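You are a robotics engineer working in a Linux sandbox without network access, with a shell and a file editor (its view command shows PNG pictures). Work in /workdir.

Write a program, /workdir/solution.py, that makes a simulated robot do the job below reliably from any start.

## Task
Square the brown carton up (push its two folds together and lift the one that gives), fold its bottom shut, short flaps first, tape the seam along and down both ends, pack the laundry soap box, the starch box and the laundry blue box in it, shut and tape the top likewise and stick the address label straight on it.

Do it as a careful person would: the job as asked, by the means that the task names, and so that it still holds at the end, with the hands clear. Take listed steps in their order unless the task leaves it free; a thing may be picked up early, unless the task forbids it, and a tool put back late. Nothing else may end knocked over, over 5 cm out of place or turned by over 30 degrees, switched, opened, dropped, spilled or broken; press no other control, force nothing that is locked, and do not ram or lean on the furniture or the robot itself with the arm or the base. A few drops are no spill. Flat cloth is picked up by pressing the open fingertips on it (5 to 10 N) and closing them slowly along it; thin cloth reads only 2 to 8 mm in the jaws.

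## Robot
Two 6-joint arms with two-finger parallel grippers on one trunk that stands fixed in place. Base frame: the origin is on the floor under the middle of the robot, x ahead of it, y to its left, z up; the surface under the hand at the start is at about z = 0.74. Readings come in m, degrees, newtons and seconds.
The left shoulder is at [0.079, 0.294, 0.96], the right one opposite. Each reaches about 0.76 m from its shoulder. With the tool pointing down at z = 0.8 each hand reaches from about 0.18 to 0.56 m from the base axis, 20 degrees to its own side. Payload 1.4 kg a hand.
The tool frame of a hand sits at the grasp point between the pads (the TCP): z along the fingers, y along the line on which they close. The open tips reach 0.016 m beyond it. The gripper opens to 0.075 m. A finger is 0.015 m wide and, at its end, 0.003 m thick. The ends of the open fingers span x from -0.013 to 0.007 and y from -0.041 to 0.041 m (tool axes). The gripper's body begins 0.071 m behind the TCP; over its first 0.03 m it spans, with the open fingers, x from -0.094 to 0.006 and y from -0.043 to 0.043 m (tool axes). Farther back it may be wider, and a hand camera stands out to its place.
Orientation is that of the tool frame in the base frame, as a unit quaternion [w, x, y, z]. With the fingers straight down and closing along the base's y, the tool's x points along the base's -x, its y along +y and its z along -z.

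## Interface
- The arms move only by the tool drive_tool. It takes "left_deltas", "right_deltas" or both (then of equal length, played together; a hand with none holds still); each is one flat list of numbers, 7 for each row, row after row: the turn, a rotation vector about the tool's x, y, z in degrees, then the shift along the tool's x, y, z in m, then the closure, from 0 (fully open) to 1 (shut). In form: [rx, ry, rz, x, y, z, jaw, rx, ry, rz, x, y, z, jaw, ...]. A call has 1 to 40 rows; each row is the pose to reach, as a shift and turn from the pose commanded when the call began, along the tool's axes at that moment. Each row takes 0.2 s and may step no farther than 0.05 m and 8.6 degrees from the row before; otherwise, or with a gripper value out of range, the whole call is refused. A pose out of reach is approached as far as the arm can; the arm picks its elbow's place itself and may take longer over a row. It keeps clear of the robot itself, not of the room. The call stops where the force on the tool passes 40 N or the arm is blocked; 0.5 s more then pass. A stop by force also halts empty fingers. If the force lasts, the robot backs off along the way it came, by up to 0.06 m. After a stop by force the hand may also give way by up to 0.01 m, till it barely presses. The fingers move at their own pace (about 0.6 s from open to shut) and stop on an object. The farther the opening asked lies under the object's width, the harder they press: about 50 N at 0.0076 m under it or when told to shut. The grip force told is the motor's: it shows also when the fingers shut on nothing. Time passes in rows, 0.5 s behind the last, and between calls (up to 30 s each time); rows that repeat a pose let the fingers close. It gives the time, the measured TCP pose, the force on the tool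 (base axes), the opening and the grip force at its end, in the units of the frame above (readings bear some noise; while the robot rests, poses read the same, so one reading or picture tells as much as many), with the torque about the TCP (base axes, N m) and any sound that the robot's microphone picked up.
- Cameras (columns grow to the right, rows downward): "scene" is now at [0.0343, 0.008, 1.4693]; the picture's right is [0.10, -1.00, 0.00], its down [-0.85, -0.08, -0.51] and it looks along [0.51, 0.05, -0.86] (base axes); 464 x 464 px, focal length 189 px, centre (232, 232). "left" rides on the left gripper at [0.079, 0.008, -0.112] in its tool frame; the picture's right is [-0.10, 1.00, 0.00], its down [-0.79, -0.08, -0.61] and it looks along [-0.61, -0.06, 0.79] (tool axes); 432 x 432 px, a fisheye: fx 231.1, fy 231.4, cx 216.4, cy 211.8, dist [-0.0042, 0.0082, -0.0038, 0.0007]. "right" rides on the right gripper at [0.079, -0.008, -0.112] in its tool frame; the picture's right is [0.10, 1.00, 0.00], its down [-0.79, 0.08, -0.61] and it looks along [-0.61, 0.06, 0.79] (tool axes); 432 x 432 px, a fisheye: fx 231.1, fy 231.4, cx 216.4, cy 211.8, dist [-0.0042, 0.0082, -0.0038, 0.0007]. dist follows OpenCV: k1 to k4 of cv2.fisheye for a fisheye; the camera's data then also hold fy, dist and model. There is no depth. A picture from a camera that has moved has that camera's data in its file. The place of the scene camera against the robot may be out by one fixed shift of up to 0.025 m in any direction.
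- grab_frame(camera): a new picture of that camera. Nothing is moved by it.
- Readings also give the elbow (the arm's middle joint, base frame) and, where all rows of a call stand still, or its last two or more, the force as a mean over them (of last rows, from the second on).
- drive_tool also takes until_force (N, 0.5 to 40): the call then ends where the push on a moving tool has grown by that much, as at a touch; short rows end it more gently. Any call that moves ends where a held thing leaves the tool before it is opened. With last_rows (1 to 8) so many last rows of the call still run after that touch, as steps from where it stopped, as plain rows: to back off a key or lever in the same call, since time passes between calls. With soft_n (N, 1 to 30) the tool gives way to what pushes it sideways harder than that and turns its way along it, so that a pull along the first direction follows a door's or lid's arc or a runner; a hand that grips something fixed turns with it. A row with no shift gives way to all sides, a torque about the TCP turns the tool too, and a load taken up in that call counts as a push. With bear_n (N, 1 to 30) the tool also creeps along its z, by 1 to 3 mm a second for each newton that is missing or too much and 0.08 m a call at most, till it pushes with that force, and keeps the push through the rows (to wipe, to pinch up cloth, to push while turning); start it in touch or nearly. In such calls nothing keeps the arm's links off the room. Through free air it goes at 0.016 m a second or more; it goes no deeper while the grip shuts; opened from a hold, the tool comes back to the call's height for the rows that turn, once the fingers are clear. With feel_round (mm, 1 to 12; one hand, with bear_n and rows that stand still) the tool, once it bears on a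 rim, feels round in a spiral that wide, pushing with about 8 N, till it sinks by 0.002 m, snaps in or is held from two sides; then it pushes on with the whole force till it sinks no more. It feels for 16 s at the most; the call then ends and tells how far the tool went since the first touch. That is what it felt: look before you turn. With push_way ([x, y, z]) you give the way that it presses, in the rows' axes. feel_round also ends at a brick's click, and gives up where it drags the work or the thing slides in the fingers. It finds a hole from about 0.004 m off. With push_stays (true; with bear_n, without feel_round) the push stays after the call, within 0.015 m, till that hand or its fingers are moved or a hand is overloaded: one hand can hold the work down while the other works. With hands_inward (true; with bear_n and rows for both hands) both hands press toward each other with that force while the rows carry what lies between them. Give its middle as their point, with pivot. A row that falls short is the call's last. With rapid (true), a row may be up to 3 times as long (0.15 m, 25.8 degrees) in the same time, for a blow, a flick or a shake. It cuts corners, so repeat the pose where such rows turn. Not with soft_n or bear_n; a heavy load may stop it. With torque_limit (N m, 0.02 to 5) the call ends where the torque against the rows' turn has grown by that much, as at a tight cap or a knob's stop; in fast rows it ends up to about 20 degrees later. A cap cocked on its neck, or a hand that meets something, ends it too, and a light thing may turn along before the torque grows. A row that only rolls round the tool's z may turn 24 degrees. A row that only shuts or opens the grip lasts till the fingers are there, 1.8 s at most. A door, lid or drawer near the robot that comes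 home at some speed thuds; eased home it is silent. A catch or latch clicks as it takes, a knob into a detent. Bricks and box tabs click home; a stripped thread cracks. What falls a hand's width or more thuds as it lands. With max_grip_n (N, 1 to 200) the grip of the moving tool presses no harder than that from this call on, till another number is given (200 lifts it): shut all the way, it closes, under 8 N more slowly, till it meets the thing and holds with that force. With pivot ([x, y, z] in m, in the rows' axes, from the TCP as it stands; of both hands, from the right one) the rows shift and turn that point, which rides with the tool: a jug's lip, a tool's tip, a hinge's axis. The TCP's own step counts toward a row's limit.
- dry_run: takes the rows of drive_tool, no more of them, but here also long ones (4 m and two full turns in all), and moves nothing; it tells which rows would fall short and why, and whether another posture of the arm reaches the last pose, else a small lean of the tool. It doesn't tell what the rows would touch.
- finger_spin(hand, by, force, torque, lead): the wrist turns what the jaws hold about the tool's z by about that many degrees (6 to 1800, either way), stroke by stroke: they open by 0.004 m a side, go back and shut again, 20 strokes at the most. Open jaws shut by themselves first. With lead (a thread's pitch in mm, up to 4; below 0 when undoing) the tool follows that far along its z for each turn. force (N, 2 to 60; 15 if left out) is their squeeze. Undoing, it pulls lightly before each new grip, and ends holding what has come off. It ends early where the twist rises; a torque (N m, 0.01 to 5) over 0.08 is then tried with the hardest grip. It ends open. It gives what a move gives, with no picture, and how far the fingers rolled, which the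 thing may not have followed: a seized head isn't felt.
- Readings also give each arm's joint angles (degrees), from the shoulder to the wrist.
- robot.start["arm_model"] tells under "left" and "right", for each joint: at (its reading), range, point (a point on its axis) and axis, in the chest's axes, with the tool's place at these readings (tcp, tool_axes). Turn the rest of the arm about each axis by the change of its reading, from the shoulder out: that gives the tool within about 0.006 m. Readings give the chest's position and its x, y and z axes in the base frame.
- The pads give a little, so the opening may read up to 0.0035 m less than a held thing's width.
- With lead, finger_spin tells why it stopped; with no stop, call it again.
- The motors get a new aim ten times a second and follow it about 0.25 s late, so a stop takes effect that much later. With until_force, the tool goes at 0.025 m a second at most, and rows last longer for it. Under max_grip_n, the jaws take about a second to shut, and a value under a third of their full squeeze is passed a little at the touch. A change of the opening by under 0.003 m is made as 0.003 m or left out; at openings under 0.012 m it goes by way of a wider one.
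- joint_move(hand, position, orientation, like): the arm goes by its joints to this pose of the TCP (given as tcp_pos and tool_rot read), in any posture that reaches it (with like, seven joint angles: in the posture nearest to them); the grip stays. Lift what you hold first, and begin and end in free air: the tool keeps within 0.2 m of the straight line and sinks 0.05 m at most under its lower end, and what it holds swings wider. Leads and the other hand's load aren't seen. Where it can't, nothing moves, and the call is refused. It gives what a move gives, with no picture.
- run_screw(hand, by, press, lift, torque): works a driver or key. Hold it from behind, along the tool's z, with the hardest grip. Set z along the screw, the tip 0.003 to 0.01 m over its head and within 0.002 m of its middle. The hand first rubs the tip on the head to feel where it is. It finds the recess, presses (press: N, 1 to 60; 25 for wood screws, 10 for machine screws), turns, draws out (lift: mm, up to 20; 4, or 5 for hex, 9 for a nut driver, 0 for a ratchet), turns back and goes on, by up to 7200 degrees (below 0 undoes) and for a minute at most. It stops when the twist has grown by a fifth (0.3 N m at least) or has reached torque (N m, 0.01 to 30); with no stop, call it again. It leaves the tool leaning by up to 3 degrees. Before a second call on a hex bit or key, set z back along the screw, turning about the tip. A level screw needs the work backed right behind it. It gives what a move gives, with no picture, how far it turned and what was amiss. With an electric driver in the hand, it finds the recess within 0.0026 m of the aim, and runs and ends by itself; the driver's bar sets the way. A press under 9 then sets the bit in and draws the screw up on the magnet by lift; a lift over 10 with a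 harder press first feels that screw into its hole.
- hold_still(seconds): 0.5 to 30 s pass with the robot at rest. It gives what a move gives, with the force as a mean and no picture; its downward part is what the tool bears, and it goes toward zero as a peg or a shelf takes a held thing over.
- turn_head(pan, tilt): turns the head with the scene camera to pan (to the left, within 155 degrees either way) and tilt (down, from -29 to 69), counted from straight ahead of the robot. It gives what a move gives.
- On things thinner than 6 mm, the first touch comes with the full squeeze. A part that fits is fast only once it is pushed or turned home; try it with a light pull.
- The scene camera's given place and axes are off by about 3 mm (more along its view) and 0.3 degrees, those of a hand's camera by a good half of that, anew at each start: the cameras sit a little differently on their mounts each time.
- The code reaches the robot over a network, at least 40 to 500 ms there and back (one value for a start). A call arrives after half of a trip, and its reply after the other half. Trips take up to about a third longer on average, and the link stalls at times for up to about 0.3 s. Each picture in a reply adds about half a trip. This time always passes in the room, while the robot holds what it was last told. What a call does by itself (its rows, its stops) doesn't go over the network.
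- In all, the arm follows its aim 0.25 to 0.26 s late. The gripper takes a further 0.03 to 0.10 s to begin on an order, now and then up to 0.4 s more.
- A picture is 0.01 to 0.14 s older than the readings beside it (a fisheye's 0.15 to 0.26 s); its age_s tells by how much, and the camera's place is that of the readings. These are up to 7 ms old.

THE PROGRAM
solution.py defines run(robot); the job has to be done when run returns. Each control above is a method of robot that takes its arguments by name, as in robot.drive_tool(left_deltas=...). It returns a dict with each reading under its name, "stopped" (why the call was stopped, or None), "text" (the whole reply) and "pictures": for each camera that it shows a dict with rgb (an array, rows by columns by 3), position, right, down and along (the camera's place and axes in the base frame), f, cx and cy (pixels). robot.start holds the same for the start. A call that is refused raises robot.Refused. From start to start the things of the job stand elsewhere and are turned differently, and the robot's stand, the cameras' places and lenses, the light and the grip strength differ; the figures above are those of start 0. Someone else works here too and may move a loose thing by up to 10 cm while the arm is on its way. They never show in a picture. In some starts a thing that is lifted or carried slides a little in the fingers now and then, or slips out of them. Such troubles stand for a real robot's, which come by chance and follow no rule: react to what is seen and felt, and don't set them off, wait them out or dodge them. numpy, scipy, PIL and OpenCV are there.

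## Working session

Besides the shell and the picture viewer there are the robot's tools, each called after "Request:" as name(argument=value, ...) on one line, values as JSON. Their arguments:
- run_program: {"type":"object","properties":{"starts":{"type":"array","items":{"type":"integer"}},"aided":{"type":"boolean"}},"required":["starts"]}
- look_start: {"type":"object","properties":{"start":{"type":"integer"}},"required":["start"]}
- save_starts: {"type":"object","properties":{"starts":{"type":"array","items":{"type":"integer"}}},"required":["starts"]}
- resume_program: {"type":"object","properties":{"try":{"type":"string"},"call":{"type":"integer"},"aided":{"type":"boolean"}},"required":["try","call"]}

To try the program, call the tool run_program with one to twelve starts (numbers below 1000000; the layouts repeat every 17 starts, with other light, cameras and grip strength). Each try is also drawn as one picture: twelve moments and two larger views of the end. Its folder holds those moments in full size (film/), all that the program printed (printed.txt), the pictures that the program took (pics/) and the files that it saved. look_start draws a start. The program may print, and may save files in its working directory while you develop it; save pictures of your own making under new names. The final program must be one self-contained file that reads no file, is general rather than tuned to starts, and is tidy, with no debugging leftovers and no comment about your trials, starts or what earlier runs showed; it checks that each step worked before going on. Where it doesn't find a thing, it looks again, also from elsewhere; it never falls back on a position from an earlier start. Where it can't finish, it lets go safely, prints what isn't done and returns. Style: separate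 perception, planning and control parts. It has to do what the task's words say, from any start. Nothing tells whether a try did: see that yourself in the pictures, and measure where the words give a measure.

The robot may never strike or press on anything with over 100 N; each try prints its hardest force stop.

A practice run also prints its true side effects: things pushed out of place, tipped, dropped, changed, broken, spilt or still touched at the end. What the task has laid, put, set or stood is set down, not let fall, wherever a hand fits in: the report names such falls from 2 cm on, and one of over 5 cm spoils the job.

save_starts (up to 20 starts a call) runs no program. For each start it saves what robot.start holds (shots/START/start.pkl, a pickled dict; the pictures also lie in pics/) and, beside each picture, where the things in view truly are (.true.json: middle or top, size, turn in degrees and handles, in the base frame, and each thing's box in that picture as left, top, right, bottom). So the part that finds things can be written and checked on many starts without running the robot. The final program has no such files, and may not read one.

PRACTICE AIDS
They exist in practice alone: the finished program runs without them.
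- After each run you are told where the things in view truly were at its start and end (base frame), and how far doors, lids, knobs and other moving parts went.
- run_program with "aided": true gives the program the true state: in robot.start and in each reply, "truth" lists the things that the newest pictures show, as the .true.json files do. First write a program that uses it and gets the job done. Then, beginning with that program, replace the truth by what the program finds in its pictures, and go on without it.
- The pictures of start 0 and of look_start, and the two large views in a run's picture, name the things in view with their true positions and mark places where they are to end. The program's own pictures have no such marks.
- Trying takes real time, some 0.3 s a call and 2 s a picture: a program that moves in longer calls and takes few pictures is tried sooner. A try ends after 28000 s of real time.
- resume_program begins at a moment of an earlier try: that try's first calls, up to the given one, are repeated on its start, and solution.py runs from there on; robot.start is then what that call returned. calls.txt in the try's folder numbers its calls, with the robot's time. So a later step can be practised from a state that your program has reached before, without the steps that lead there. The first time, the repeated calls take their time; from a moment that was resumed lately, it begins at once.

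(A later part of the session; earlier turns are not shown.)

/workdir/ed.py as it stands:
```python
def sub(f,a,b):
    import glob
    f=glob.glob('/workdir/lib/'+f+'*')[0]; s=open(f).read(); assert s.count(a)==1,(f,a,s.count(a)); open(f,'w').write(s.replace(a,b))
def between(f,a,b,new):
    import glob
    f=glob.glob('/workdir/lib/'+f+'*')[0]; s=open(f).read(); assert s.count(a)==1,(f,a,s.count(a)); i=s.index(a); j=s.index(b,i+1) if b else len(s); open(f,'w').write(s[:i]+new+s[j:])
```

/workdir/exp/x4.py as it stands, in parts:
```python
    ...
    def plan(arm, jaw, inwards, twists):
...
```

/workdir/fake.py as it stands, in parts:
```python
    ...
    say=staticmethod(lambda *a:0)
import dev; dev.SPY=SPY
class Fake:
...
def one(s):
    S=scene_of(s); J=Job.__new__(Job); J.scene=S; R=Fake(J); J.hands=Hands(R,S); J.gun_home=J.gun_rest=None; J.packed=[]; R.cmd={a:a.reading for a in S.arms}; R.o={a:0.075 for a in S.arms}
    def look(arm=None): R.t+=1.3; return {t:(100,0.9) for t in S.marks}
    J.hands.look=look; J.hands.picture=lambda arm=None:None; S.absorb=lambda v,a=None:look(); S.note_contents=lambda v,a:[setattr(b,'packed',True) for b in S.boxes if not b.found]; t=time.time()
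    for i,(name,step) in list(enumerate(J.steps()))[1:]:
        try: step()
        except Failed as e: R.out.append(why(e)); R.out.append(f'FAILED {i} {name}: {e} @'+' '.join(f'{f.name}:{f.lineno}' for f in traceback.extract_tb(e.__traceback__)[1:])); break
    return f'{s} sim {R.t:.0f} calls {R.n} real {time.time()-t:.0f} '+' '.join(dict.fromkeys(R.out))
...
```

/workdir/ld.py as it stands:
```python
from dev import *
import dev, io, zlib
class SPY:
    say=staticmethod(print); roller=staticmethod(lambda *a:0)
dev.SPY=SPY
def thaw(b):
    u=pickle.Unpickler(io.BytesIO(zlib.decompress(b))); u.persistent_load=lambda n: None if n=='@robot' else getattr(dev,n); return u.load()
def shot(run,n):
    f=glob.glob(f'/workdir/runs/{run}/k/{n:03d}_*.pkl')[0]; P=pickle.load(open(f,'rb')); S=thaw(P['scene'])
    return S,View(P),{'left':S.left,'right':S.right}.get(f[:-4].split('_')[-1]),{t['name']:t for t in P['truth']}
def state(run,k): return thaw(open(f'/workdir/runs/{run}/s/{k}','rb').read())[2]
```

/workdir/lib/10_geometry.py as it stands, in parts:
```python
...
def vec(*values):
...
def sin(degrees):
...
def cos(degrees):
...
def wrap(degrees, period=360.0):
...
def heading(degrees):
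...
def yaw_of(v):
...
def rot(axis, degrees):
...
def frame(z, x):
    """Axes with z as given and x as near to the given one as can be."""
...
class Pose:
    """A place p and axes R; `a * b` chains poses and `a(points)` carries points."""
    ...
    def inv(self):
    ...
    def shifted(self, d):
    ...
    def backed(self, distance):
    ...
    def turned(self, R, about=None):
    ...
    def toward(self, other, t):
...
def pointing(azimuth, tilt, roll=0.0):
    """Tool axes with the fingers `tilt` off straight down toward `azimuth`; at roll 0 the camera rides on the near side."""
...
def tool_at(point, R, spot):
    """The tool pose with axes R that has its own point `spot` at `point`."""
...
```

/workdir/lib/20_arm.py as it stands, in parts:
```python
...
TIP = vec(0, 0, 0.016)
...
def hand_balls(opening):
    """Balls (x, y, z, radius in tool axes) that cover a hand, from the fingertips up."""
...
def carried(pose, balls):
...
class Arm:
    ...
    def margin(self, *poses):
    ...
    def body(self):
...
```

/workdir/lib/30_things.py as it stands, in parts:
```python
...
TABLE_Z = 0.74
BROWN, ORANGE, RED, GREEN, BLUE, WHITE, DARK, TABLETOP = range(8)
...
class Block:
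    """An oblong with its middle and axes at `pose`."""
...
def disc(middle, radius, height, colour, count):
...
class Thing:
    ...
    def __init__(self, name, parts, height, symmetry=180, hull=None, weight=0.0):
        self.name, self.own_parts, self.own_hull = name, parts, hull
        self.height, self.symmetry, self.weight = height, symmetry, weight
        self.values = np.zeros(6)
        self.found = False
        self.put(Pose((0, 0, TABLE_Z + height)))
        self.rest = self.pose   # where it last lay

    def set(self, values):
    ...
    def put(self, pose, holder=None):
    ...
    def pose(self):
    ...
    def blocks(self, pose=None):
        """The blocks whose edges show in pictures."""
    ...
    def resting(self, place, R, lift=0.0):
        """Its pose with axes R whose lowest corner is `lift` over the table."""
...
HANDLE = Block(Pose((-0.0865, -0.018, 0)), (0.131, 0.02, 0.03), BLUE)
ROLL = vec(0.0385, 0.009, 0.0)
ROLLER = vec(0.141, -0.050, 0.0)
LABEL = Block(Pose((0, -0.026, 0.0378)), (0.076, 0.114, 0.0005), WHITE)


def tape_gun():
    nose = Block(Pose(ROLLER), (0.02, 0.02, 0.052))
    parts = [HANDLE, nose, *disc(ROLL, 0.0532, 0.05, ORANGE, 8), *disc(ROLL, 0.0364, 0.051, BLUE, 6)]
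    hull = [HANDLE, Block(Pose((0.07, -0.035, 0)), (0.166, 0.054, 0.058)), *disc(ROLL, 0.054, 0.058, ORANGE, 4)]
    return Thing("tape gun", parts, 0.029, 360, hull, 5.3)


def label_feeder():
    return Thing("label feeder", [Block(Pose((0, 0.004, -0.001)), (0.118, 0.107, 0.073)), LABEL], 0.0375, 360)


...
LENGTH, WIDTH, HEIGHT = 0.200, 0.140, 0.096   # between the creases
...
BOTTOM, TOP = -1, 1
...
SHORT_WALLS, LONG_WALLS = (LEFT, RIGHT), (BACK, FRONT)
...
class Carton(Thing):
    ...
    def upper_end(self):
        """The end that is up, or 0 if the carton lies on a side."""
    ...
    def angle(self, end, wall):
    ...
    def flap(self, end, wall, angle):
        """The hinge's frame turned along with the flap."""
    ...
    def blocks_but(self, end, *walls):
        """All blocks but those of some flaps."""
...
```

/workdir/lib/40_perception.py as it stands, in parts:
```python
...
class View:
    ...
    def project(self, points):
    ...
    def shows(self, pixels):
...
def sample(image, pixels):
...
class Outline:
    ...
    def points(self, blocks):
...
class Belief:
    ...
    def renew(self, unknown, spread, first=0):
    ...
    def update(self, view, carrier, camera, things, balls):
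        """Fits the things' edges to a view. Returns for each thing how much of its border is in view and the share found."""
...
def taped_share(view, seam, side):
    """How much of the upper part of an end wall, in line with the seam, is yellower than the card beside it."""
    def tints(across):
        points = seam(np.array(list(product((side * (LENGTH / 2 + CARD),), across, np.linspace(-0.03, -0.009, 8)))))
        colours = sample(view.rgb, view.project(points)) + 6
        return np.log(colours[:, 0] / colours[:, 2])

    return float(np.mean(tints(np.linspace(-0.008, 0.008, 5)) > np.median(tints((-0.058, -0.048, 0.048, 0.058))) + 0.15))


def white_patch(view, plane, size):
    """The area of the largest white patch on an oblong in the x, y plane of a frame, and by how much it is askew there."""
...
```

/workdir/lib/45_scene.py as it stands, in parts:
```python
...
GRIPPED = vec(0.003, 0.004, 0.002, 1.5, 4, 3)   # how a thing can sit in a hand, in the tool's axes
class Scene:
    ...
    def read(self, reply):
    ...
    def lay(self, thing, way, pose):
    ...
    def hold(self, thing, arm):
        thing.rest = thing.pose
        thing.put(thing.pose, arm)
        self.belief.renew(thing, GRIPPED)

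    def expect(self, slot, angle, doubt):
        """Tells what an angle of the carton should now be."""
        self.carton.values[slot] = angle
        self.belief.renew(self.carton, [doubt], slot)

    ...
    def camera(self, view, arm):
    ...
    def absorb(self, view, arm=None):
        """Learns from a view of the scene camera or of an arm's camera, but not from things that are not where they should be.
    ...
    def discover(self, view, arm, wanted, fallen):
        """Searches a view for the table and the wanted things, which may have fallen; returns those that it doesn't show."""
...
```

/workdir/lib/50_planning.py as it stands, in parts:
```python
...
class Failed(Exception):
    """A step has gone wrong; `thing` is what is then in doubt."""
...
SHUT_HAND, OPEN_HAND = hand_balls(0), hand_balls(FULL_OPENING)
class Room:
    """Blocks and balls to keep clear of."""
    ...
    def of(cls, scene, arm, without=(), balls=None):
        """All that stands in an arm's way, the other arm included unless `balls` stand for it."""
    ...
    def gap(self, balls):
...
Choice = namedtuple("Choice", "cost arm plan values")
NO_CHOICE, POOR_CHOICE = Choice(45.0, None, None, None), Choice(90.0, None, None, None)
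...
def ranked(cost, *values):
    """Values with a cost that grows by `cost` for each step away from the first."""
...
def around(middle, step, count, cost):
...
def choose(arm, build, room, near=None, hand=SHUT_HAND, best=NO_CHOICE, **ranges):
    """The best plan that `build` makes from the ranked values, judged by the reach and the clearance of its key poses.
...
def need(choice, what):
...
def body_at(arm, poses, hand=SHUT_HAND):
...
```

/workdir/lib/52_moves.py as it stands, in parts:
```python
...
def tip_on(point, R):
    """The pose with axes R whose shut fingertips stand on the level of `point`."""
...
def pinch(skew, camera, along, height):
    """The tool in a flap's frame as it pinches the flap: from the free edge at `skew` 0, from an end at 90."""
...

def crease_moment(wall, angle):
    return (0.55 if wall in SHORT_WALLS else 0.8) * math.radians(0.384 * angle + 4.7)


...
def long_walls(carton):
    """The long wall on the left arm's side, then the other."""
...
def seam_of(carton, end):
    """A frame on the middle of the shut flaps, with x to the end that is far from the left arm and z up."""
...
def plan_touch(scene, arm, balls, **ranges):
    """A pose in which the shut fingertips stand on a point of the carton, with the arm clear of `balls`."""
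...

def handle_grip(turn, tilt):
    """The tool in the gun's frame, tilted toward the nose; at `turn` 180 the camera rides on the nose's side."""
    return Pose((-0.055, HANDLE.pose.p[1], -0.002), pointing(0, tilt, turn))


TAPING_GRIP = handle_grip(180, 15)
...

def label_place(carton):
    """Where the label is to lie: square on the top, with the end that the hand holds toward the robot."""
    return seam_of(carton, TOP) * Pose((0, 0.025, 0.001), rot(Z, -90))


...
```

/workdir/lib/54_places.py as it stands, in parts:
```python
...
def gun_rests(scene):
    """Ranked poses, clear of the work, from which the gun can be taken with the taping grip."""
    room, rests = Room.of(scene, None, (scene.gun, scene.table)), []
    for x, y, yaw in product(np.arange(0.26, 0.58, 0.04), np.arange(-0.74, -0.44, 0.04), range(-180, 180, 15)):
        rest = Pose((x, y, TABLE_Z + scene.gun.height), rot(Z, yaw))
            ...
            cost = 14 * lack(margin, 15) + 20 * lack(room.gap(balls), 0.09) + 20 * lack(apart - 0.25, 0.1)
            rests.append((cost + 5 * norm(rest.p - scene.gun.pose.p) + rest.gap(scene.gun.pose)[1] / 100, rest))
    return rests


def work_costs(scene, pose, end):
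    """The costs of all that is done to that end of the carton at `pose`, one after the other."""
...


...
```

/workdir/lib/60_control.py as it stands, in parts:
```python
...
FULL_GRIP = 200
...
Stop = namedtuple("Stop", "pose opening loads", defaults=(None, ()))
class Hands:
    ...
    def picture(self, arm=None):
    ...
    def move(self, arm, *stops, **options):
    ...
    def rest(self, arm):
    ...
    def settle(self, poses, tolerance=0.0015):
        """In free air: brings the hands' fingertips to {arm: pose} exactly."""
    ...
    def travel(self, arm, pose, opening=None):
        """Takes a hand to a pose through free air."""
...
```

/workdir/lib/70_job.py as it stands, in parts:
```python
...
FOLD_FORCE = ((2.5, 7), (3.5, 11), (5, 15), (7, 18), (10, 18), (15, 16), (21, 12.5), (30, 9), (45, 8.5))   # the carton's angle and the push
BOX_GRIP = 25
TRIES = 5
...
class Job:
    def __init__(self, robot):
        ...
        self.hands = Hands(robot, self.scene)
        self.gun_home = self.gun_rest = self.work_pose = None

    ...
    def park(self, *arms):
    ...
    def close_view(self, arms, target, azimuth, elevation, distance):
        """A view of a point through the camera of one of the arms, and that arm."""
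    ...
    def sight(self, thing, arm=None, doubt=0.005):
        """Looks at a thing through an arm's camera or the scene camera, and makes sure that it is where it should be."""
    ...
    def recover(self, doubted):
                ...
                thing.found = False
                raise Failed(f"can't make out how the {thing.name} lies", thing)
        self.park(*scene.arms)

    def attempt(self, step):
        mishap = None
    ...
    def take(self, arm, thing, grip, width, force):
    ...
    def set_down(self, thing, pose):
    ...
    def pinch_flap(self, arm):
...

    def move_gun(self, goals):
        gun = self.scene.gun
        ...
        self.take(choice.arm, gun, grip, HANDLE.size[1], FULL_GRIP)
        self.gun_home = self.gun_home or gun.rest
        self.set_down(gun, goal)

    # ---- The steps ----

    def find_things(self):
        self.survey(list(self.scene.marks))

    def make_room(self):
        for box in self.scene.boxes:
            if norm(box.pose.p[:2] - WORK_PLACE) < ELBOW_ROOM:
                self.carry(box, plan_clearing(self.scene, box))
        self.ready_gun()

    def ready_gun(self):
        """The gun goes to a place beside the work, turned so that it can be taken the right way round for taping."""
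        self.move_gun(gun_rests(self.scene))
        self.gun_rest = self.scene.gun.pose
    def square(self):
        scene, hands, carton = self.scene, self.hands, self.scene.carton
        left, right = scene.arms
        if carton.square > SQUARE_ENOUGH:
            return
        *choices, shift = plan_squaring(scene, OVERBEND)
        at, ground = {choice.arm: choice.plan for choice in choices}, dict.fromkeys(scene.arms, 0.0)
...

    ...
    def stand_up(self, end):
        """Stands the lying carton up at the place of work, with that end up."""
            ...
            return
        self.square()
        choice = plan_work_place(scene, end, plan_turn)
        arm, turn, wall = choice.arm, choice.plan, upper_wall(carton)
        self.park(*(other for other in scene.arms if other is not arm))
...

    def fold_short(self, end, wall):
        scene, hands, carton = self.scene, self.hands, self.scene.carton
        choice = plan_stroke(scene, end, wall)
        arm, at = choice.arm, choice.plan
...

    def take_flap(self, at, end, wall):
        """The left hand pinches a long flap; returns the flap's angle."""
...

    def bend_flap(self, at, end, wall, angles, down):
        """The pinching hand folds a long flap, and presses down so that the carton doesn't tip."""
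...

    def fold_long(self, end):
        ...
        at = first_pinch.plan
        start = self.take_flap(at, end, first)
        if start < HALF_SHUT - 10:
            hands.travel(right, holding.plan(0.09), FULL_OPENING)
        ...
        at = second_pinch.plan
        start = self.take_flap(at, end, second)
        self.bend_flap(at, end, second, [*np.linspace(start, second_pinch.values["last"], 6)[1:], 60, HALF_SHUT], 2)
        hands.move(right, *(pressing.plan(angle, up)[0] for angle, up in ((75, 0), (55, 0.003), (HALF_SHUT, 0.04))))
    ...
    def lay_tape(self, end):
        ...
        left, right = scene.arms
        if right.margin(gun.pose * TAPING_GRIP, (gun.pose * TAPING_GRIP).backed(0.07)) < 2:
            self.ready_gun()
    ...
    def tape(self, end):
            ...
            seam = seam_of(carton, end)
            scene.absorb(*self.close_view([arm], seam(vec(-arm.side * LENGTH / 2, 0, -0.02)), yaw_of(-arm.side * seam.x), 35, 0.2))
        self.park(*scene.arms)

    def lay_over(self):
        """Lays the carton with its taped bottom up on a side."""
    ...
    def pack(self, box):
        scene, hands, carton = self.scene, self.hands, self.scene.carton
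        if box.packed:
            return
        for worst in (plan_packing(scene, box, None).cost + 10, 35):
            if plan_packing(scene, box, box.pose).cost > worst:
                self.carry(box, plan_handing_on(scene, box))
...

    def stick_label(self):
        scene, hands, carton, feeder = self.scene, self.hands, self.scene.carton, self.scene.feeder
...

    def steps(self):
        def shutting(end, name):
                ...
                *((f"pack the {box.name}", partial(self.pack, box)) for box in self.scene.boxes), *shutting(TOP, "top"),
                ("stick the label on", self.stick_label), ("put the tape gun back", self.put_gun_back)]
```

View /workdir/v/m.png

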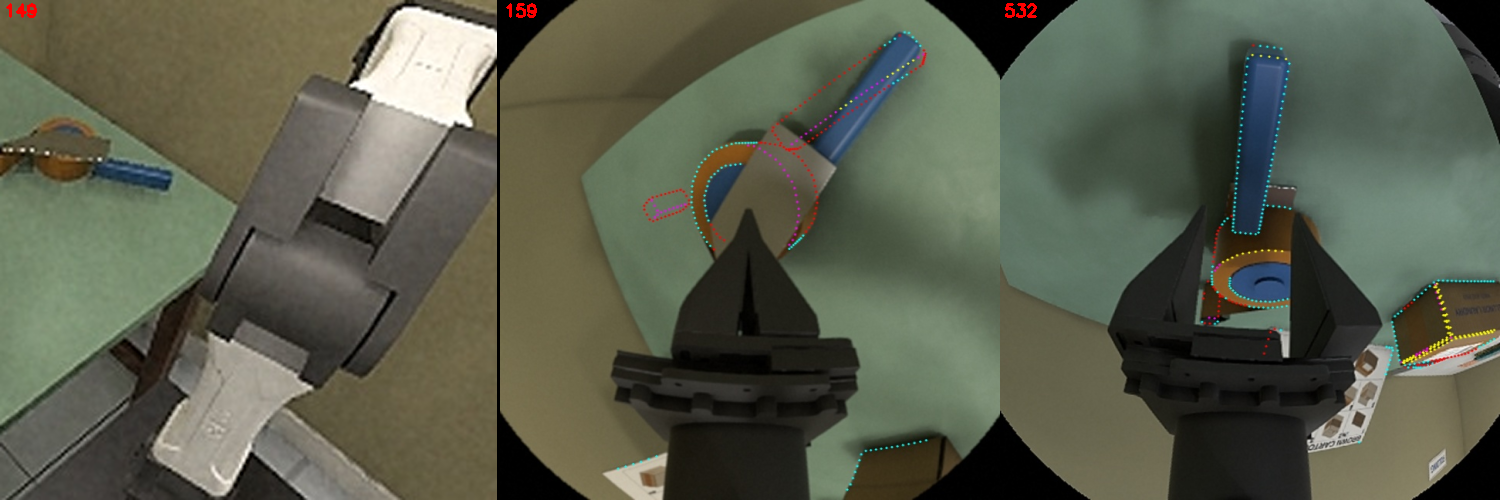

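```bash
cd /workdir && cat > e_.py <<'E'
from ed import *
# things
sub('30','''        self.rest = self.pose   # where it last lay
''','''        self.rest, self.home = self.pose, None   # where it last lay, and from where it was first taken
''')
between('30','def tape_gun():','def label_feeder','''class TapeGun(Thing):
    """Its x goes from the handle to the roller, and its z from the side plate, on which it should lie, along the roll's axis."""

    WAYS = 2
    PLATE = Block(Pose((0.06, -0.025, -0.0275)), (0.17, 0.062, 0.003), WHITE)

    def __init__(self):
        parts = [HANDLE, Block(Pose(ROLLER), (0.02, 0.02, 0.052)), *disc(ROLL, 0.0532, 0.05, ORANGE, 8), *disc(ROLL, 0.0364, 0.051, BLUE, 6)]
        hull = [HANDLE, Block(Pose((0.07, -0.035, 0)), (0.166, 0.054, 0.058)), *disc(ROLL, 0.054, 0.058, ORANGE, 4)]
        super().__init__("tape gun", parts, 0.029, 360, hull, 5.3)
        self.overturned = False

    def parts(self):
        return self.own_parts + [self.PLATE] * self.overturned

    def lying(self, way):
        self.overturned = way == 1
        return self.resting(self.rest.p, rot(X, 180 * way))


''')
sub('30','''LABEL = Block(Pose((0, -0.026, 0.0378)), (0.076, 0.114, 0.0005), WHITE)
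''','''LABEL = Block(Pose((0, -0.026, 0.0378)), (0.076, 0.114, 0.0005), WHITE)
LABEL_AREA = LABEL.size[0] * LABEL.size[1]
''')
sub('45','tape_gun()','TapeGun()')
sub('45','''        thing.rest = thing.pose
        thing.put(thing.pose, arm)
''','''        thing.rest, thing.home = thing.pose, thing.home or thing.pose
        thing.put(thing.pose, arm)
''')
sub('45','''    def expect(self''','''    def empty_feeder(self):
        self.feeder.own_parts, self.marks[self.feeder] = self.feeder.own_parts[:1], DARK

    def expect(self''')
# planning
sub('52','''def handle_grip(turn, tilt):
    """The tool in the gun's frame, tilted toward the nose; at `turn` 180 the camera rides on the nose's side."""
    return Pose((-0.055, HANDLE.pose.p[1], -0.002), pointing(0, tilt, turn))
''','''def handle_grip(turn, tilt, along=-0.055):
    """The tool in the gun's frame, tilted toward the nose; at `turn` 180 the camera rides on the nose's side."""
    return Pose((along, HANDLE.pose.p[1], -0.002), pointing(0, tilt, turn))
''')
sub('54','''def work_costs(''','''Flip = namedtuple("Flip", "grip swing new_grip goal")


def plan_gun_flip(scene):
    """The overturned gun is lifted till it hangs, and the loosened hand swings round its handle to take it from the other side."""
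    gun, right = scene.gun, scene.right
    room, table = Room.of(scene, right, (gun, scene.table, scene.left)), Room([scene.table])
    rests = sorted(gun_rests(scene), key=lambda rest: rest[0])
    places = [(cost, rest.p[:2]) for cost, rest in rests[:40:5]]

    def grip(turn, tilt):
        return handle_grip(turn, tilt, -0.09)

    def taking(turn, pose, tilt):
        return (grip(turn, tilt), pose), [(pose * grip(turn, tilt)).backed(back) for back in (0, 0.07)]

    def swinging(turn, place, yaw):
        hanging = Pose((*place, TABLE_Z + 0.175), rot(Z, yaw) @ rot(Y, 90))
        swing = [hanging * grip(turn, tilt) for tilt in np.linspace(125, 35, 7)]
        return swing, swing[::2]

    flips = []
    for turn in (0, 180):
        choices = (choose(right, partial(taking, turn, gun.pose), room, table, OPEN_HAND, tilt=ranked(1.0, 140, 150, 160, 170)),
                   choose(right, partial(swinging, turn), room, place=places, yaw=around(0, 20, 9, 0)),
                   choose(right, partial(taking, turn), room, table, OPEN_HAND, pose=rests, tilt=[(0, 45)]))
        if all(choice.plan for choice in choices):
            flips.append(Choice(sum(choice.cost for choice in choices), right, Flip(choices[0].plan[0], choices[1].plan, *choices[2].plan), None))
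    return need(min(flips, key=lambda flip: flip.cost, default=NO_CHOICE), "turn the tape gun over")


def work_costs(''')
sub('54','rest.gap(scene.gun.pose)[1] / 100','abs(wrap(yaw - yaw_of(scene.gun.pose.x))) / 100')
sub('52','''def crease_moment(''','''def plan_sliding(scene, end, goal):
    """One hand pinches an open flap of the standing carton and slides it to `goal`. The plan gives the pose for a share of the way."""
    carton, best = scene.carton, NO_CHOICE

    def build(wall, skew, camera):
        def at(share):
            held = carton.flap(end, wall, carton.angle(end, wall)) * pinch(skew, camera, 0.001 * skew, 0.054)
            return carton.pose.toward(goal, share) * held

        clear = Room(carton.blocks_but(end, wall)).gap(carried(at(0), hand_balls(0.04))) > 0.004
        return at if clear else None, (pose for share in (0, 1) for pose in (at(share), at(share).backed(0.05)))

    walls = [(3 * (wall in SHORT_WALLS), wall) for wall in range(4) if carton.angle(end, wall) < 55]
    for arm in scene.arms:
        best = choose(arm, build, Room.of(scene, arm, (carton, *scene.arms)), best=best, wall=walls, skew=around(0, 15, 4, 0.3), camera=ranked(0, 1, -1))
    return need(best, "slide the carton back to the place of work")


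def crease_moment(''')
between('52','def label_place(',None,'''Labelling = namedtuple("Labelling", "grip place twist")


def plan_label(scene):
    """The left hand takes the label's free end and lays it lengthwise on the top, toward the front wall as the leaflet shows.

    `grip` is the tool in the label's frame and `place` the label in the seam's; a label that is pinched aslant droops aside by `twist`.
    """
    carton, source, seam = scene.carton, scene.feeder.pose * LABEL.pose, seam_of(scene.carton, TOP)
    front = -np.sign(carton.pose.y @ seam.y)

    def build(side, yaw, tilt, camera):
        R = frame(cos(tilt) * heading(90 + yaw) - sin(tilt) * Z, camera * heading(yaw))
        grip = tool_at(vec(np.clip(yaw / 30, -1, 1) * 0.022, 0.009 - LABEL.size[1] / 2, 0), R, vec(0, 0, 0.012))
        place = Pose((0, side * 0.024, 0.001), rot(Z, -90))
        taking, laying = source * grip, seam * place * grip
        keys = [taking, taking.backed(0.04), laying, laying.backed(0.04), laying.shifted(0.07 * Z)]
        clear = walls.gap(body_at(scene.left, keys[:2], hand)) > 0.01
        return Labelling(grip, place, 0.6 * tilt * sin(yaw)) if clear else None, keys

    room, walls, hand = Room.of(scene, scene.left, (scene.feeder, carton, scene.right)), Room(carton.blocks()), hand_balls(0.026)
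    return need(choose(scene.left, build, room, hand=hand, side=ranked(4.0, front, -front), yaw=around(0, 15, 3, 2.0),
                       tilt=ranked(2.0, 14, 19, 24, 29), camera=ranked(0, 1, -1)), "take the label")


def plan_label_press(scene, place, balls):
    """The right hand's fingertips on the far half of the label."""
    spots = [(cost, place(y * Y)) for cost, y in ranked(1.0, 0.025, 0.04, 0.01)]
    return plan_touch(scene, scene.right, balls, point=spots, azimuth=around(yaw_of(place.p - scene.right.mount), 12, 5, 0.2),
                      tilt=ranked(0.7, 10, 25, 40, 50, 58), roll=[(0, 0)])
''')
# job
sub('70','self.gun_home = self.gun_rest = self.work_pose = None','self.gun_rest = self.work_pose = self.labelling = None')
sub('70','''        self.gun_home = self.gun_home or gun.rest
        self.set_down(gun, goal)
''','''        self.set_down(gun, goal)

    def turn_gun_over(self):
        scene, hands, gun, right = self.scene, self.hands, self.scene.gun, self.scene.right
        flip = plan_gun_flip(scene).plan
        self.take(right, gun, flip.grip, HANDLE.size[1], FULL_GRIP)
        hands.travel(right, flip.swing[0])
        hands.grip(right, 0, LOOSE_GRIP)
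        hands.move(right, *flip.swing[1:], spin=20)
        hands.grip(right, 0)
        gun.put(right.pose * flip.new_grip.inv(), right)
        gun.overturned, gun.rest = False, flip.goal
        scene.belief.renew(gun, 2 * GRIPPED)
        self.sight(gun, right)
        self.set_down(gun, flip.goal)
''')
sub('70','BOX_GRIP = 25','BOX_GRIP, LOOSE_GRIP = 25, 10')
sub('70','''                raise Failed(f"can't make out how the {thing.name} lies", thing)
''','''                raise Failed(f"can't make out how the {thing.name} lies", thing)
        if scene.gun.overturned:
            self.turn_gun_over()
''')
sub('70','''            return
        self.square()
        choice = plan_work_place''','''            return
        self.lay_over()
        if carton.upper_end():
            raise Failed("the carton stands on the wrong end")
        self.square()
        choice = plan_work_place''')
sub('70','''    def fold_short(self, end, wall):
        scene, hands, carton = self.scene, self.hands, self.scene.carton
''','''    def centre(self, end):
        """Brings the carton back to the place of work if it has strayed or fallen from there."""
        scene, hands, carton = self.scene, self.hands, self.scene.carton
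        self.stand_up(end)
        goal = self.work_pose = min((self.work_pose.turned(rot(Z, flip)) for flip in (0, 180)), key=lambda pose: pose.gap(carton.pose)[1])
        if np.all(np.less(goal.gap(carton.pose), (0.035, 12))):
            return
        choice = plan_sliding(scene, end, goal)
        arm, at = choice.arm, choice.plan
        self.park(*(other for other in scene.arms if other is not arm))
        self.take_flap(arm, lambda: at(0))
        way = [at(share) for share in np.linspace(0, 1, 6)]
        hands.move(arm, *(pose.shifted(0.004 * Z) for pose in way), way[-1], speed=0.06, spin=20)
        hands.grip(arm, 0.02)
        hands.move(arm, way[-1].backed(0.05), speed=0.12)
        scene.put(carton, goal, 0.01)
        self.sight(carton, arm)

    def fold_short(self, end, wall):
        scene, hands, carton = self.scene, self.hands, self.scene.carton
        self.centre(end)
''')
between('70','    def take_flap(','    def bend_flap(','')
sub('70','''    def move_gun(self''','''    def take_flap(self, arm, pinching):
        """Pinches a flap of the standing carton in the pose that `pinching` gives from what is then known."""
        hands = self.hands
        hands.travel(arm, pinching().backed(0.05), 0.04)
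        self.sight(self.scene.carton, arm, 0.01)
        hands.settle({arm: pinching().backed(0.035)}, 0.003)
        hands.move(arm, pinching())
        hands.settle({arm: pinching()}, 0.002)
        self.pinch_flap(arm)

    def move_gun(self''')
sub('70','''        start = self.take_flap(at, end, first)
''','''        self.take_flap(left, lambda: at(carton.angle(end, first)))
        start = carton.angle(end, first)
''')
sub('70','''        start = self.take_flap(at, end, second)
''','''        self.take_flap(left, lambda: at(carton.angle(end, second)))
        start = carton.angle(end, second)
''')
sub('70','''        left, right = scene.arms
        first, second = long_walls(carton)
''','''        left, right = scene.arms
        self.centre(end)
        first, second = long_walls(carton)
''')
sub('70','''        if right.margin(gun.pose * TAPING_GRIP''','''        if min(carton.angle(end, wall) for wall in LONG_WALLS) < 55:
            self.centre(end)
        if right.margin(gun.pose * TAPING_GRIP''')
sub('70','''            scene.absorb(*self.close_view([arm], seam(vec(-arm.side * LENGTH / 2, 0, -0.02)), yaw_of(-arm.side * seam.x), 35, 0.2))
''','''            view, _ = self.close_view([arm], seam(vec(-arm.side * LENGTH / 2, 0, -0.02)), yaw_of(-arm.side * seam.x), 35, 0.2)
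            scene.absorb(view, arm)
            if taped_share(view, seam_of(carton, end), -arm.side) < 0.5:
                carton.taped.remove(end)
                raise Failed("the tape doesn't go down an end")
''')
sub('40','+ 0.15))','+ 0.11))')
sub('70','''        if box.packed:
            return
''','''        if box.packed:
            return
        self.centre(TOP)
''')
between('70','    def stick_label(self):','    def steps(self)','''    def peel_label(self):
        scene, hands, feeder, left = self.scene, self.hands, self.scene.feeder, self.scene.left
        self.labelling = plan_label(scene).plan

        def taking(*shift):
            return feeder.pose * LABEL.pose * Pose(shift) * self.labelling.grip

        self.park(scene.right)
        hands.travel(left, taking(0, -0.04, 0), 0.026)
        self.sight(feeder, left, 0.012)
        hands.settle({left: taking(0, -0.025, 0)}, 0.002)
        self.sight(feeder, left, 0.002)
        hands.move(left, taking(0, 0, 0), speed=0.04)
        hands.settle({left: taking(0, 0, 0)}, 0.0015)
        hands.grip(left, 0)
        hands.move(left, *(taking(0, y, z) for y, z in ((-0.005, 0.01), (-0.02, 0.03), (-0.05, 0.06), (-0.03, 0.14))), speed=0.03)
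        view = hands.picture(left)
        scene.absorb(view, left)
        if white_patch(view, feeder.pose * LABEL.pose, LABEL.size)[0] > LABEL_AREA / 2:
            raise Failed("the label has stayed on the feeder", feeder)
        scene.empty_feeder()

    def label_place(self):
        return seam_of(self.scene.carton, TOP) * self.labelling.place

    def lay_label(self):
        """The label clings to the left hand, so the right one holds it down while that lets go."""
        scene, hands = self.scene, self.hands
        left, right = scene.arms

        def laying(*shift):
            return self.label_place() * Pose(shift, rot(Z, -self.labelling.twist)) * self.labelling.grip

        hands.travel(left, laying(0, 0.008, 0.08))
        self.sight(scene.carton, left, 0.008)
        hands.settle({left: laying(0, 0.008, 0.07)}, 0.0015)
        hands.move(left, *(laying(0, y, z) for y, z in ((0.007, 0.045), (0.003, 0.025), (0, 0.01), (0, 0))), speed=0.03)
        press = plan_label_press(scene, self.label_place(), left.body()).plan
        hands.travel(right, press.shifted(0.03 * Z), 0)
        hands.move(right, press, Stop(press, loads=[(-7 * Z, press(TIP))]), speed=0.04)
        hands.move(left, Stop(laying(0, 0, 0.004), 0.014), speed=0.01)
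        hands.move(left, laying(0, -0.03, 0.004), laying(0, -0.05, 0.05), speed=0.04)
        hands.move(right, press.shifted(0.02 * Z))
        self.park(left)

    def press_label(self):
        scene, hands, right = self.scene, self.hands, self.scene.right
        press = plan_label_press(scene, self.label_place(), scene.left.body()).plan
        hands.travel(right, press.shifted(0.02 * Z), 0)
        dabs = []
        for x, y in ((0, 0), (-0.022, -0.04), (0.022, -0.04), (0.022, 0.04), (-0.022, 0.04)):
            dab = tip_on(self.label_place()(vec(x, y, 0)), press.R)
            dabs += [dab.shifted(0.02 * Z), Stop(dab, loads=[(-6 * Z, dab(TIP))]), dab.shifted(0.02 * Z)]
        hands.move(right, *dabs)
        view, _ = self.close_view([right], self.label_place().p, 200, 80, 0.26)
        scene.absorb(view, right)
        area, skew = white_patch(view, seam_of(scene.carton, TOP), (LENGTH, WIDTH))
        print(f"The label covers {area / LABEL_AREA:.0%} of its size on the carton and is {abs(skew):.1f} degrees off straight.")
        if area < 0.8 * LABEL_AREA or abs(skew) > 8:
            raise Failed("the label doesn't lie flat and straight on the carton")

    def put_gun_back(self):
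        if self.scene.gun.home:
            self.move_gun([(0, self.scene.gun.home)])
        self.park(*self.scene.arms)

''')
sub('70','''("stick the label on", self.stick_label), ("put the tape gun back", self.put_gun_back)]
''','''("take the label", self.peel_label), ("stick the label on", self.lay_label), ("press the label down", self.press_label),
                ("put the tape gun back", self.put_gun_back)]

    def give_up(self):
        """Lets go of everything, puts the tape gun back if that can be done, and takes the hands away."""
        for action in (*(partial(self.let_go, arm) for arm in self.scene.arms), partial(self.attempt, self.put_gun_back)):
            try:
                action()
            except Failed as failure:
                print(f"While clearing up: {failure}")


def run(robot):
    job = Job(robot)
    steps = job.steps()
    for index, (name, step) in enumerate(steps):
        try:
            job.attempt(step)
        except Failed as failure:
            print(f"Could not {name}: {failure}.")
            job.give_up()
            print("Not done: " + "; ".join(name for name, _ in steps[index:]) + ".")
            return
    print("The carton is packed, taped and labelled.")
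''')
E
python3 e_.py; sed -i 's/J.gun_home=J.gun_rest=None/J.gun_rest=None/; s/^import dev; dev.SPY=SPY/import dev; dev.SPY=SPY; dev.taped_share=lambda *a:1; dev.white_patch=lambda v,p,s:(0.0087*(len(s)==2),0)/' fake.py; cat dev.py | head -12; cat > /tmp/g.py <<'E'
import sys,time; sys.path.insert(0,'/workdir')
from ld import *
dev.tape_gun=None
ims=[]
for n in (159,149):
    S,v,arm,T=shot('086_start1',n)
    old=S.gun; g=TapeGun(); g.values=old.values; old.__dict__.update({k:v_ for k,v_ in g.__dict__.items() if k not in('values',)}); old.__class__=TapeGun
    v.pose=S.camera(v,arm); t=time.time()
    print(n,S.discover(v,arm,[S.gun],True),S.gun.overturned,S.gun.pose.p,yaw_of(S.gun.pose.x),[(w,p.p.round(3),round(yaw_of(p.x))) for w,p in S.guesses[S.gun]],S.absorb(v,arm)[S.gun],time.time()-t)
    px=v.project(S.gun.pose(vec(0.02,-0.025,-0.029)))
    print(v.shares[:,int(px[1]),int(px[0])].round(2),v.rgb[int(px[1]),int(px[0])])
    im=cv2.resize(np.uint8(v.rgb),None,fx=3,fy=3,interpolation=cv2.INTER_CUBIC); o=v.outline
    for p,m in zip(v.project(o.points([t.blocks() for t in o.things])),v.matched): cv2.circle(im,tuple(int(x) for x in (p+0.5)*3),2,(0,255,255) if m>0.5 else (255,0,0),-1)
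    c=np.clip((px*3).astype(int)-300,0,690); ims.append(im[c[1]:c[1]+600,c[0]:c[0]+600,::-1])
cv2.imwrite('v/m.png',np.hstack(ims))
E
OMP_NUM_THREADS=1 python3 /tmp/g.py
```

```text
import glob,pickle,time,sys,os,json
for f in sorted(glob.glob('/workdir/lib/[0-8]*.py')): exec(compile(open(f).read(),f,'exec'))
np.set_printoptions(precision=3,suppress=True,linewidth=200)
def overlay(view,s=2):
    im=cv2.resize(np.uint8(view.rgb),None,fx=s,fy=s,interpolation=cv2.INTER_CUBIC); o=getattr(view,'outline',None)
    if o is not None:
        px=view.project(o.points([t.blocks() for t in o.things]))
        for p,m,b in zip(px,view.matched,o.border):
            cv2.circle(im,tuple(int(v*16) for v in (p+0.5)*s-0.5),16,((0,255,255) if b else (255,255,0)) if m>0.5 else (255,0,0) if b else (255,0,255),-1,cv2.LINE_AA,4)
    return im
def save(name,rgb): cv2.imwrite('/workdir/v/'+name+'.png',np.ascontiguousarray(rgb[...,::-1]))
def grid(ims,cols):
159 [<dev.TapeGun object at 0x7ff690259400>] True [-0.    -0.     0.769] -0.01739649232375986 [] (0, 0.0) 1.2045984268188477Traceback (most recent call last):
  File "/tmp/g.py", line 11, in <module>
    print(v.shares[:,int(px[1]),int(px[0])].round(2),v.rgb[int(px[1]),int(px[0])])
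          ~~~~~~~~^^^^^^^^^^^^^^^^^^^^^^^^^
IndexError: index 439 is out of bounds for axis 1 with size 432
```

View /workdir/v/m.png

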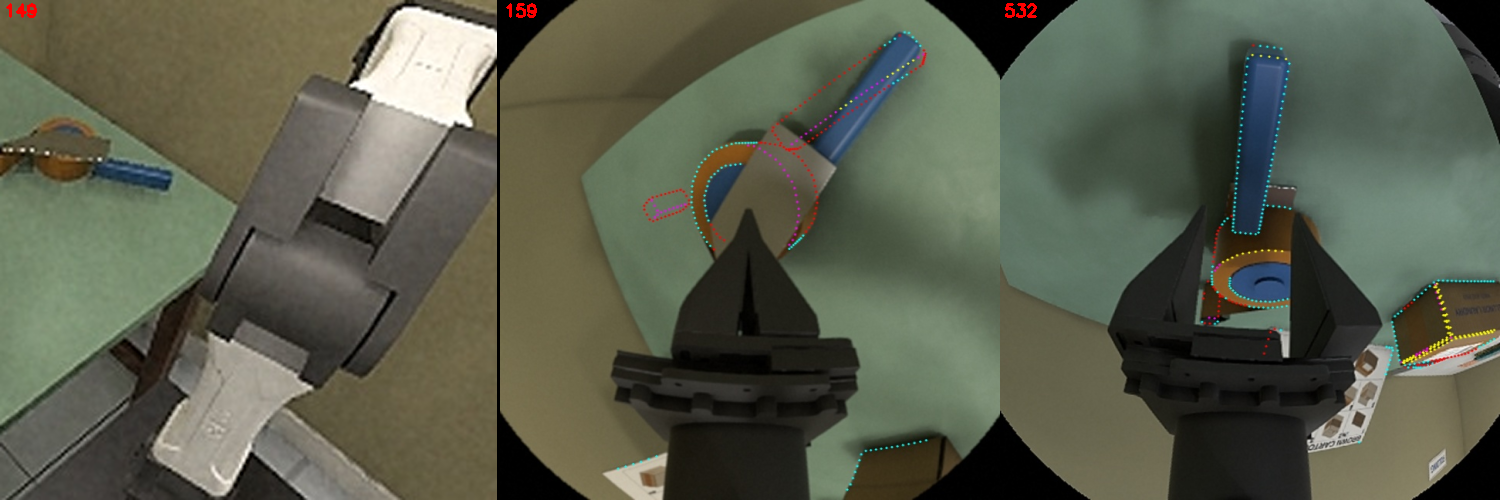

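```bash
cd /workdir && cat > /tmp/g.py <<'E'
import sys,time; sys.path.insert(0,'/workdir')
from ld import *
ims=[]
def load(n):
    S,v,arm,T=shot('086_start1',n)
    old=S.gun; g=TapeGun(); old.__dict__.update(g.__dict__); old.__class__=TapeGun
    v.pose=S.camera(v,arm); return S,v,arm
for n in (159,149,147):
    S,v,arm=load(n)
    print(n,S.discover(v,arm,[S.gun],True),S.gun.overturned,S.gun.pose.p,yaw_of(S.gun.pose.x),[(w,p.p.round(3),round(yaw_of(p.x))) for w,p in S.guesses[S.gun]],S.absorb(v,arm)[S.gun])
    S,v,arm=load(n)
    S.lay(S.gun,1,Pose((0.576,-0.716,0.769),rot(Z,37)@rot(X,180))); print(S.absorb(v,arm)[S.gun],S.gun.pose.p,yaw_of(S.gun.pose.x))
    px=v.project(S.gun.pose(vec(0.0,-0.025,-0.029)))
    print(v.shares[:,int(px[1]),int(px[0])].round(2),v.rgb[int(px[1]),int(px[0])])
    k=3 if arm else 8
    im=cv2.resize(np.uint8(v.rgb),None,fx=k,fy=k,interpolation=cv2.INTER_CUBIC); o=v.outline
    for p,m in zip(v.project(o.points([t.blocks() for t in o.things])),v.matched): cv2.circle(im,tuple(int(x) for x in (p+0.5)*k),2,(0,255,255) if m>0.5 else (255,0,0),-1)
    c=np.clip((px*k).astype(int)-270,0,len(im)-540); ims.append(im[c[1]:c[1]+540,c[0]:c[0]+540,::-1])
cv2.imwrite('v/m.png',np.hstack(ims))
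E
OMP_NUM_THREADS=1 python3 /tmp/g.py
```

```text
159 [<dev.TapeGun object at 0x7f63f6025400>] True [-0.    -0.     0.769] -0.01739649232375986 [] (0, 0.0)
(141, 0.5407529032198998) [ 0.57  -0.72   0.769] 35.22594064940565
[0. 0. 0. 0. 0. 0. 0. 0.] [83. 77. 55.]
149 [<dev.TapeGun object at 0x7f63f639b8a0>] True [ 0.    -0.     0.769] 8.927834193499613e-12 [] (0, 0.0)
(52, 0.4289212026008951) [ 0.57  -0.718  0.769] 32.31396147383297
[0. 0. 0. 0. 0. 0. 0. 0.] [89. 82. 60.]
147 [<dev.TapeGun object at 0x7f63f5ff6430>] True [-0.     0.     0.769] -5.945500052672144e-13 [] (0, 0.0)
(49, 0.46651894114578046) [ 0.576 -0.717  0.769] 32.61658697646115
[0. 0. 0. 0. 0. 0. 0. 0.] [82. 78. 52.]
```

View /workdir/v/m.png

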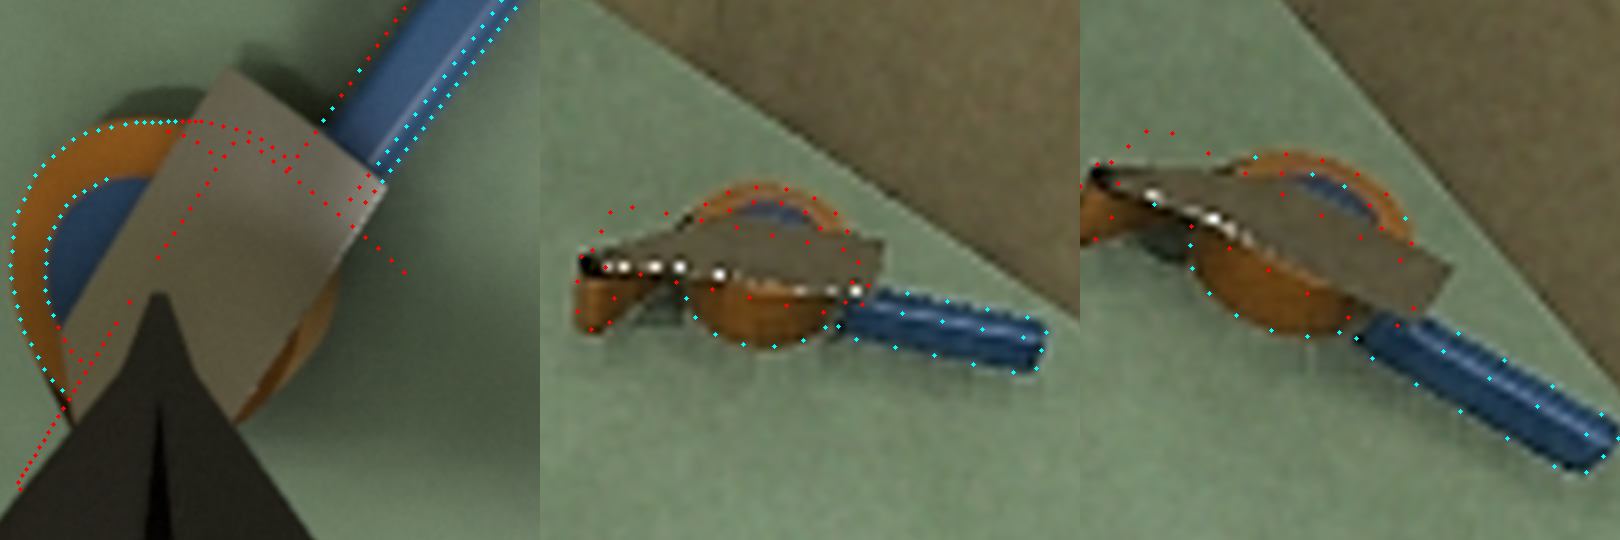

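```bash
cd /workdir && sed -n 111,150p lib/40_perception.py | head -42; cat > /tmp/g2.py <<'E'
exec(open('/tmp/g.py').read().split('for n in')[0])
for n in (159,149,147):
    S,v,arm=load(n); TapeGun.PLATE=Block(Pose((0.025,0,-0.0275)),(0.105,0.056,0.003),WHITE)
    S.lay(S.gun,1,Pose((0.576,-0.716,0.769),rot(Z,37)@rot(X,180))); print(S.absorb(v,arm)[S.gun],S.gun.pose.p,yaw_of(S.gun.pose.x))
    g=np.moveaxis(np.mgrid[-0.08:0.08:0.00025,-0.06:0.17:0.00025],0,-1)[...,::-1]; P=np.dstack([g,np.full(g.shape[:2],-0.029)])
    im=np.uint8(sample(v.rgb,v.project(S.gun.pose(P)))).copy()
    for x in np.arange(-0.06,0.17,0.02):
        for y in np.arange(-0.08,0.08,0.02): cv2.circle(im,(int((x+0.06)*4000),int((y+0.08)*4000)),4 if abs(x)+abs(y)<1e-6 else 2,(255,255,255),-1)
    ims.append(cv2.resize(im,None,fx=0.6,fy=0.6)[...,::-1])
cv2.imwrite('v/m.png',np.hstack(ims))
E
OMP_NUM_THREADS=1 python3 /tmp/g2.py
```

```text
        near = [beside(-0.03), beside(0.03)]
        flip = (near[1][1] < near[0][1] - 0.002) | ((near[1][3] == block) & (near[0][3] != block))
        normal[flip] *= -1
        inner, outer, far_inner, far_outer = beside(-0.03), beside(0.03), beside(-2.0), beside(2.0)
        border = inner[0] != outer[0]
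        step = outer[1] > inner[1] + 0.006
        crease = np.abs((inner[2] * outer[2]).sum(axis=1)) < 0.8
        narrow = (far_outer[0] != outer[0]) | (far_inner[0] != inner[0])
        keep = (inner[3] == block) & (np.abs(inner[1] - depth) < 0.002) & (border | ((step | crease) & ~narrow))
        self.things, self.owner = things, np.array([index for index, _ in owned])[block[keep]]
        self.block, self.local, self.pixels, self.normal = block[keep], local[keep], pixels[keep], normal[keep]
        self.colour, self.border, self.rim = inner[0][keep], border[keep], (border & step)[keep]
        self.noise = np.hypot(0.5, 0.0008 * view.focal[0] / depth[keep])
        self.weight = np.bincount(edge[keep], minlength=1)[edge[keep]] ** -0.6 * np.where(self.border, 1.0, 0.5)

    @staticmethod
    def world(solids, block, local):
        return solids.p[block] + np.einsum("nij,nj->ni", solids.R[block], local * solids.half[block])

    def points(self, blocks):
        return self.world(Solids([block for group in blocks for block in group]), self.block, self.local)

    def candidates(self, view, reach, count=5):
        """Offsets along the normals at which the picture has fitting edges, and how well they fit."""
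        offsets = np.arange(-reach - 3.0, reach + 3.1)
        line = self.pixels[:, None] + offsets[:, None] * self.normal[:, None]
        tangent = (self.normal[:, ::-1] * (1, -1))[:, None]
        rgb = sum(sample(view.rgb, line + side * tangent) for side in (-2, -1, 0, 1, 2)) / 5
        share = np.zeros(line.shape[:2])
        for colour in np.unique(self.colour):
            image = view.shares[colour] if colour != BROWN else np.maximum(view.shares[BROWN], 0.35 * view.shares[DARK])
            share[self.colour == colour] = sample(image, line[self.colour == colour])
        slope = np.linalg.norm(rgb[:, 2:] - rgb[:, :-2], axis=-1)
        before, at, after = slope[:, 1:-3], slope[:, 2:-2], slope[:, 3:-1]
        contrast = ramp(at / (30 + np.linalg.norm(rgb[:, 3:-3], axis=-1)), 0.02, 0.12)
        inside, outside = np.maximum(share[:, :-6], share[:, 1:-5]), np.minimum(share[:, 6:], share[:, 5:-1])
        other = np.where(self.border[:, None], 1.03 - outside, 0.03 + np.maximum(share[:, 6:], share[:, 5:-1]))
        quality = ((at > before) & (at >= after)) * contrast * (0.02 + inside) * other
        where = offsets[3:-3] + 0.5 * (after - before) / np.maximum(2 * at - before - after, 1e-6) * (quality > 0)
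        best = np.argsort(-quality * np.exp(-0.5 * (where / reach) ** 2), axis=1)[:, :count]
(142, 0.5782244350669041) [ 0.57  -0.72   0.769] 35.37036497658781
(51, 0.47468471393883693) [ 0.569 -0.718  0.769] 32.51279902374132
(48, 0.5286148921874204) [ 0.576 -0.717  0.769] 32.91894611689683
```

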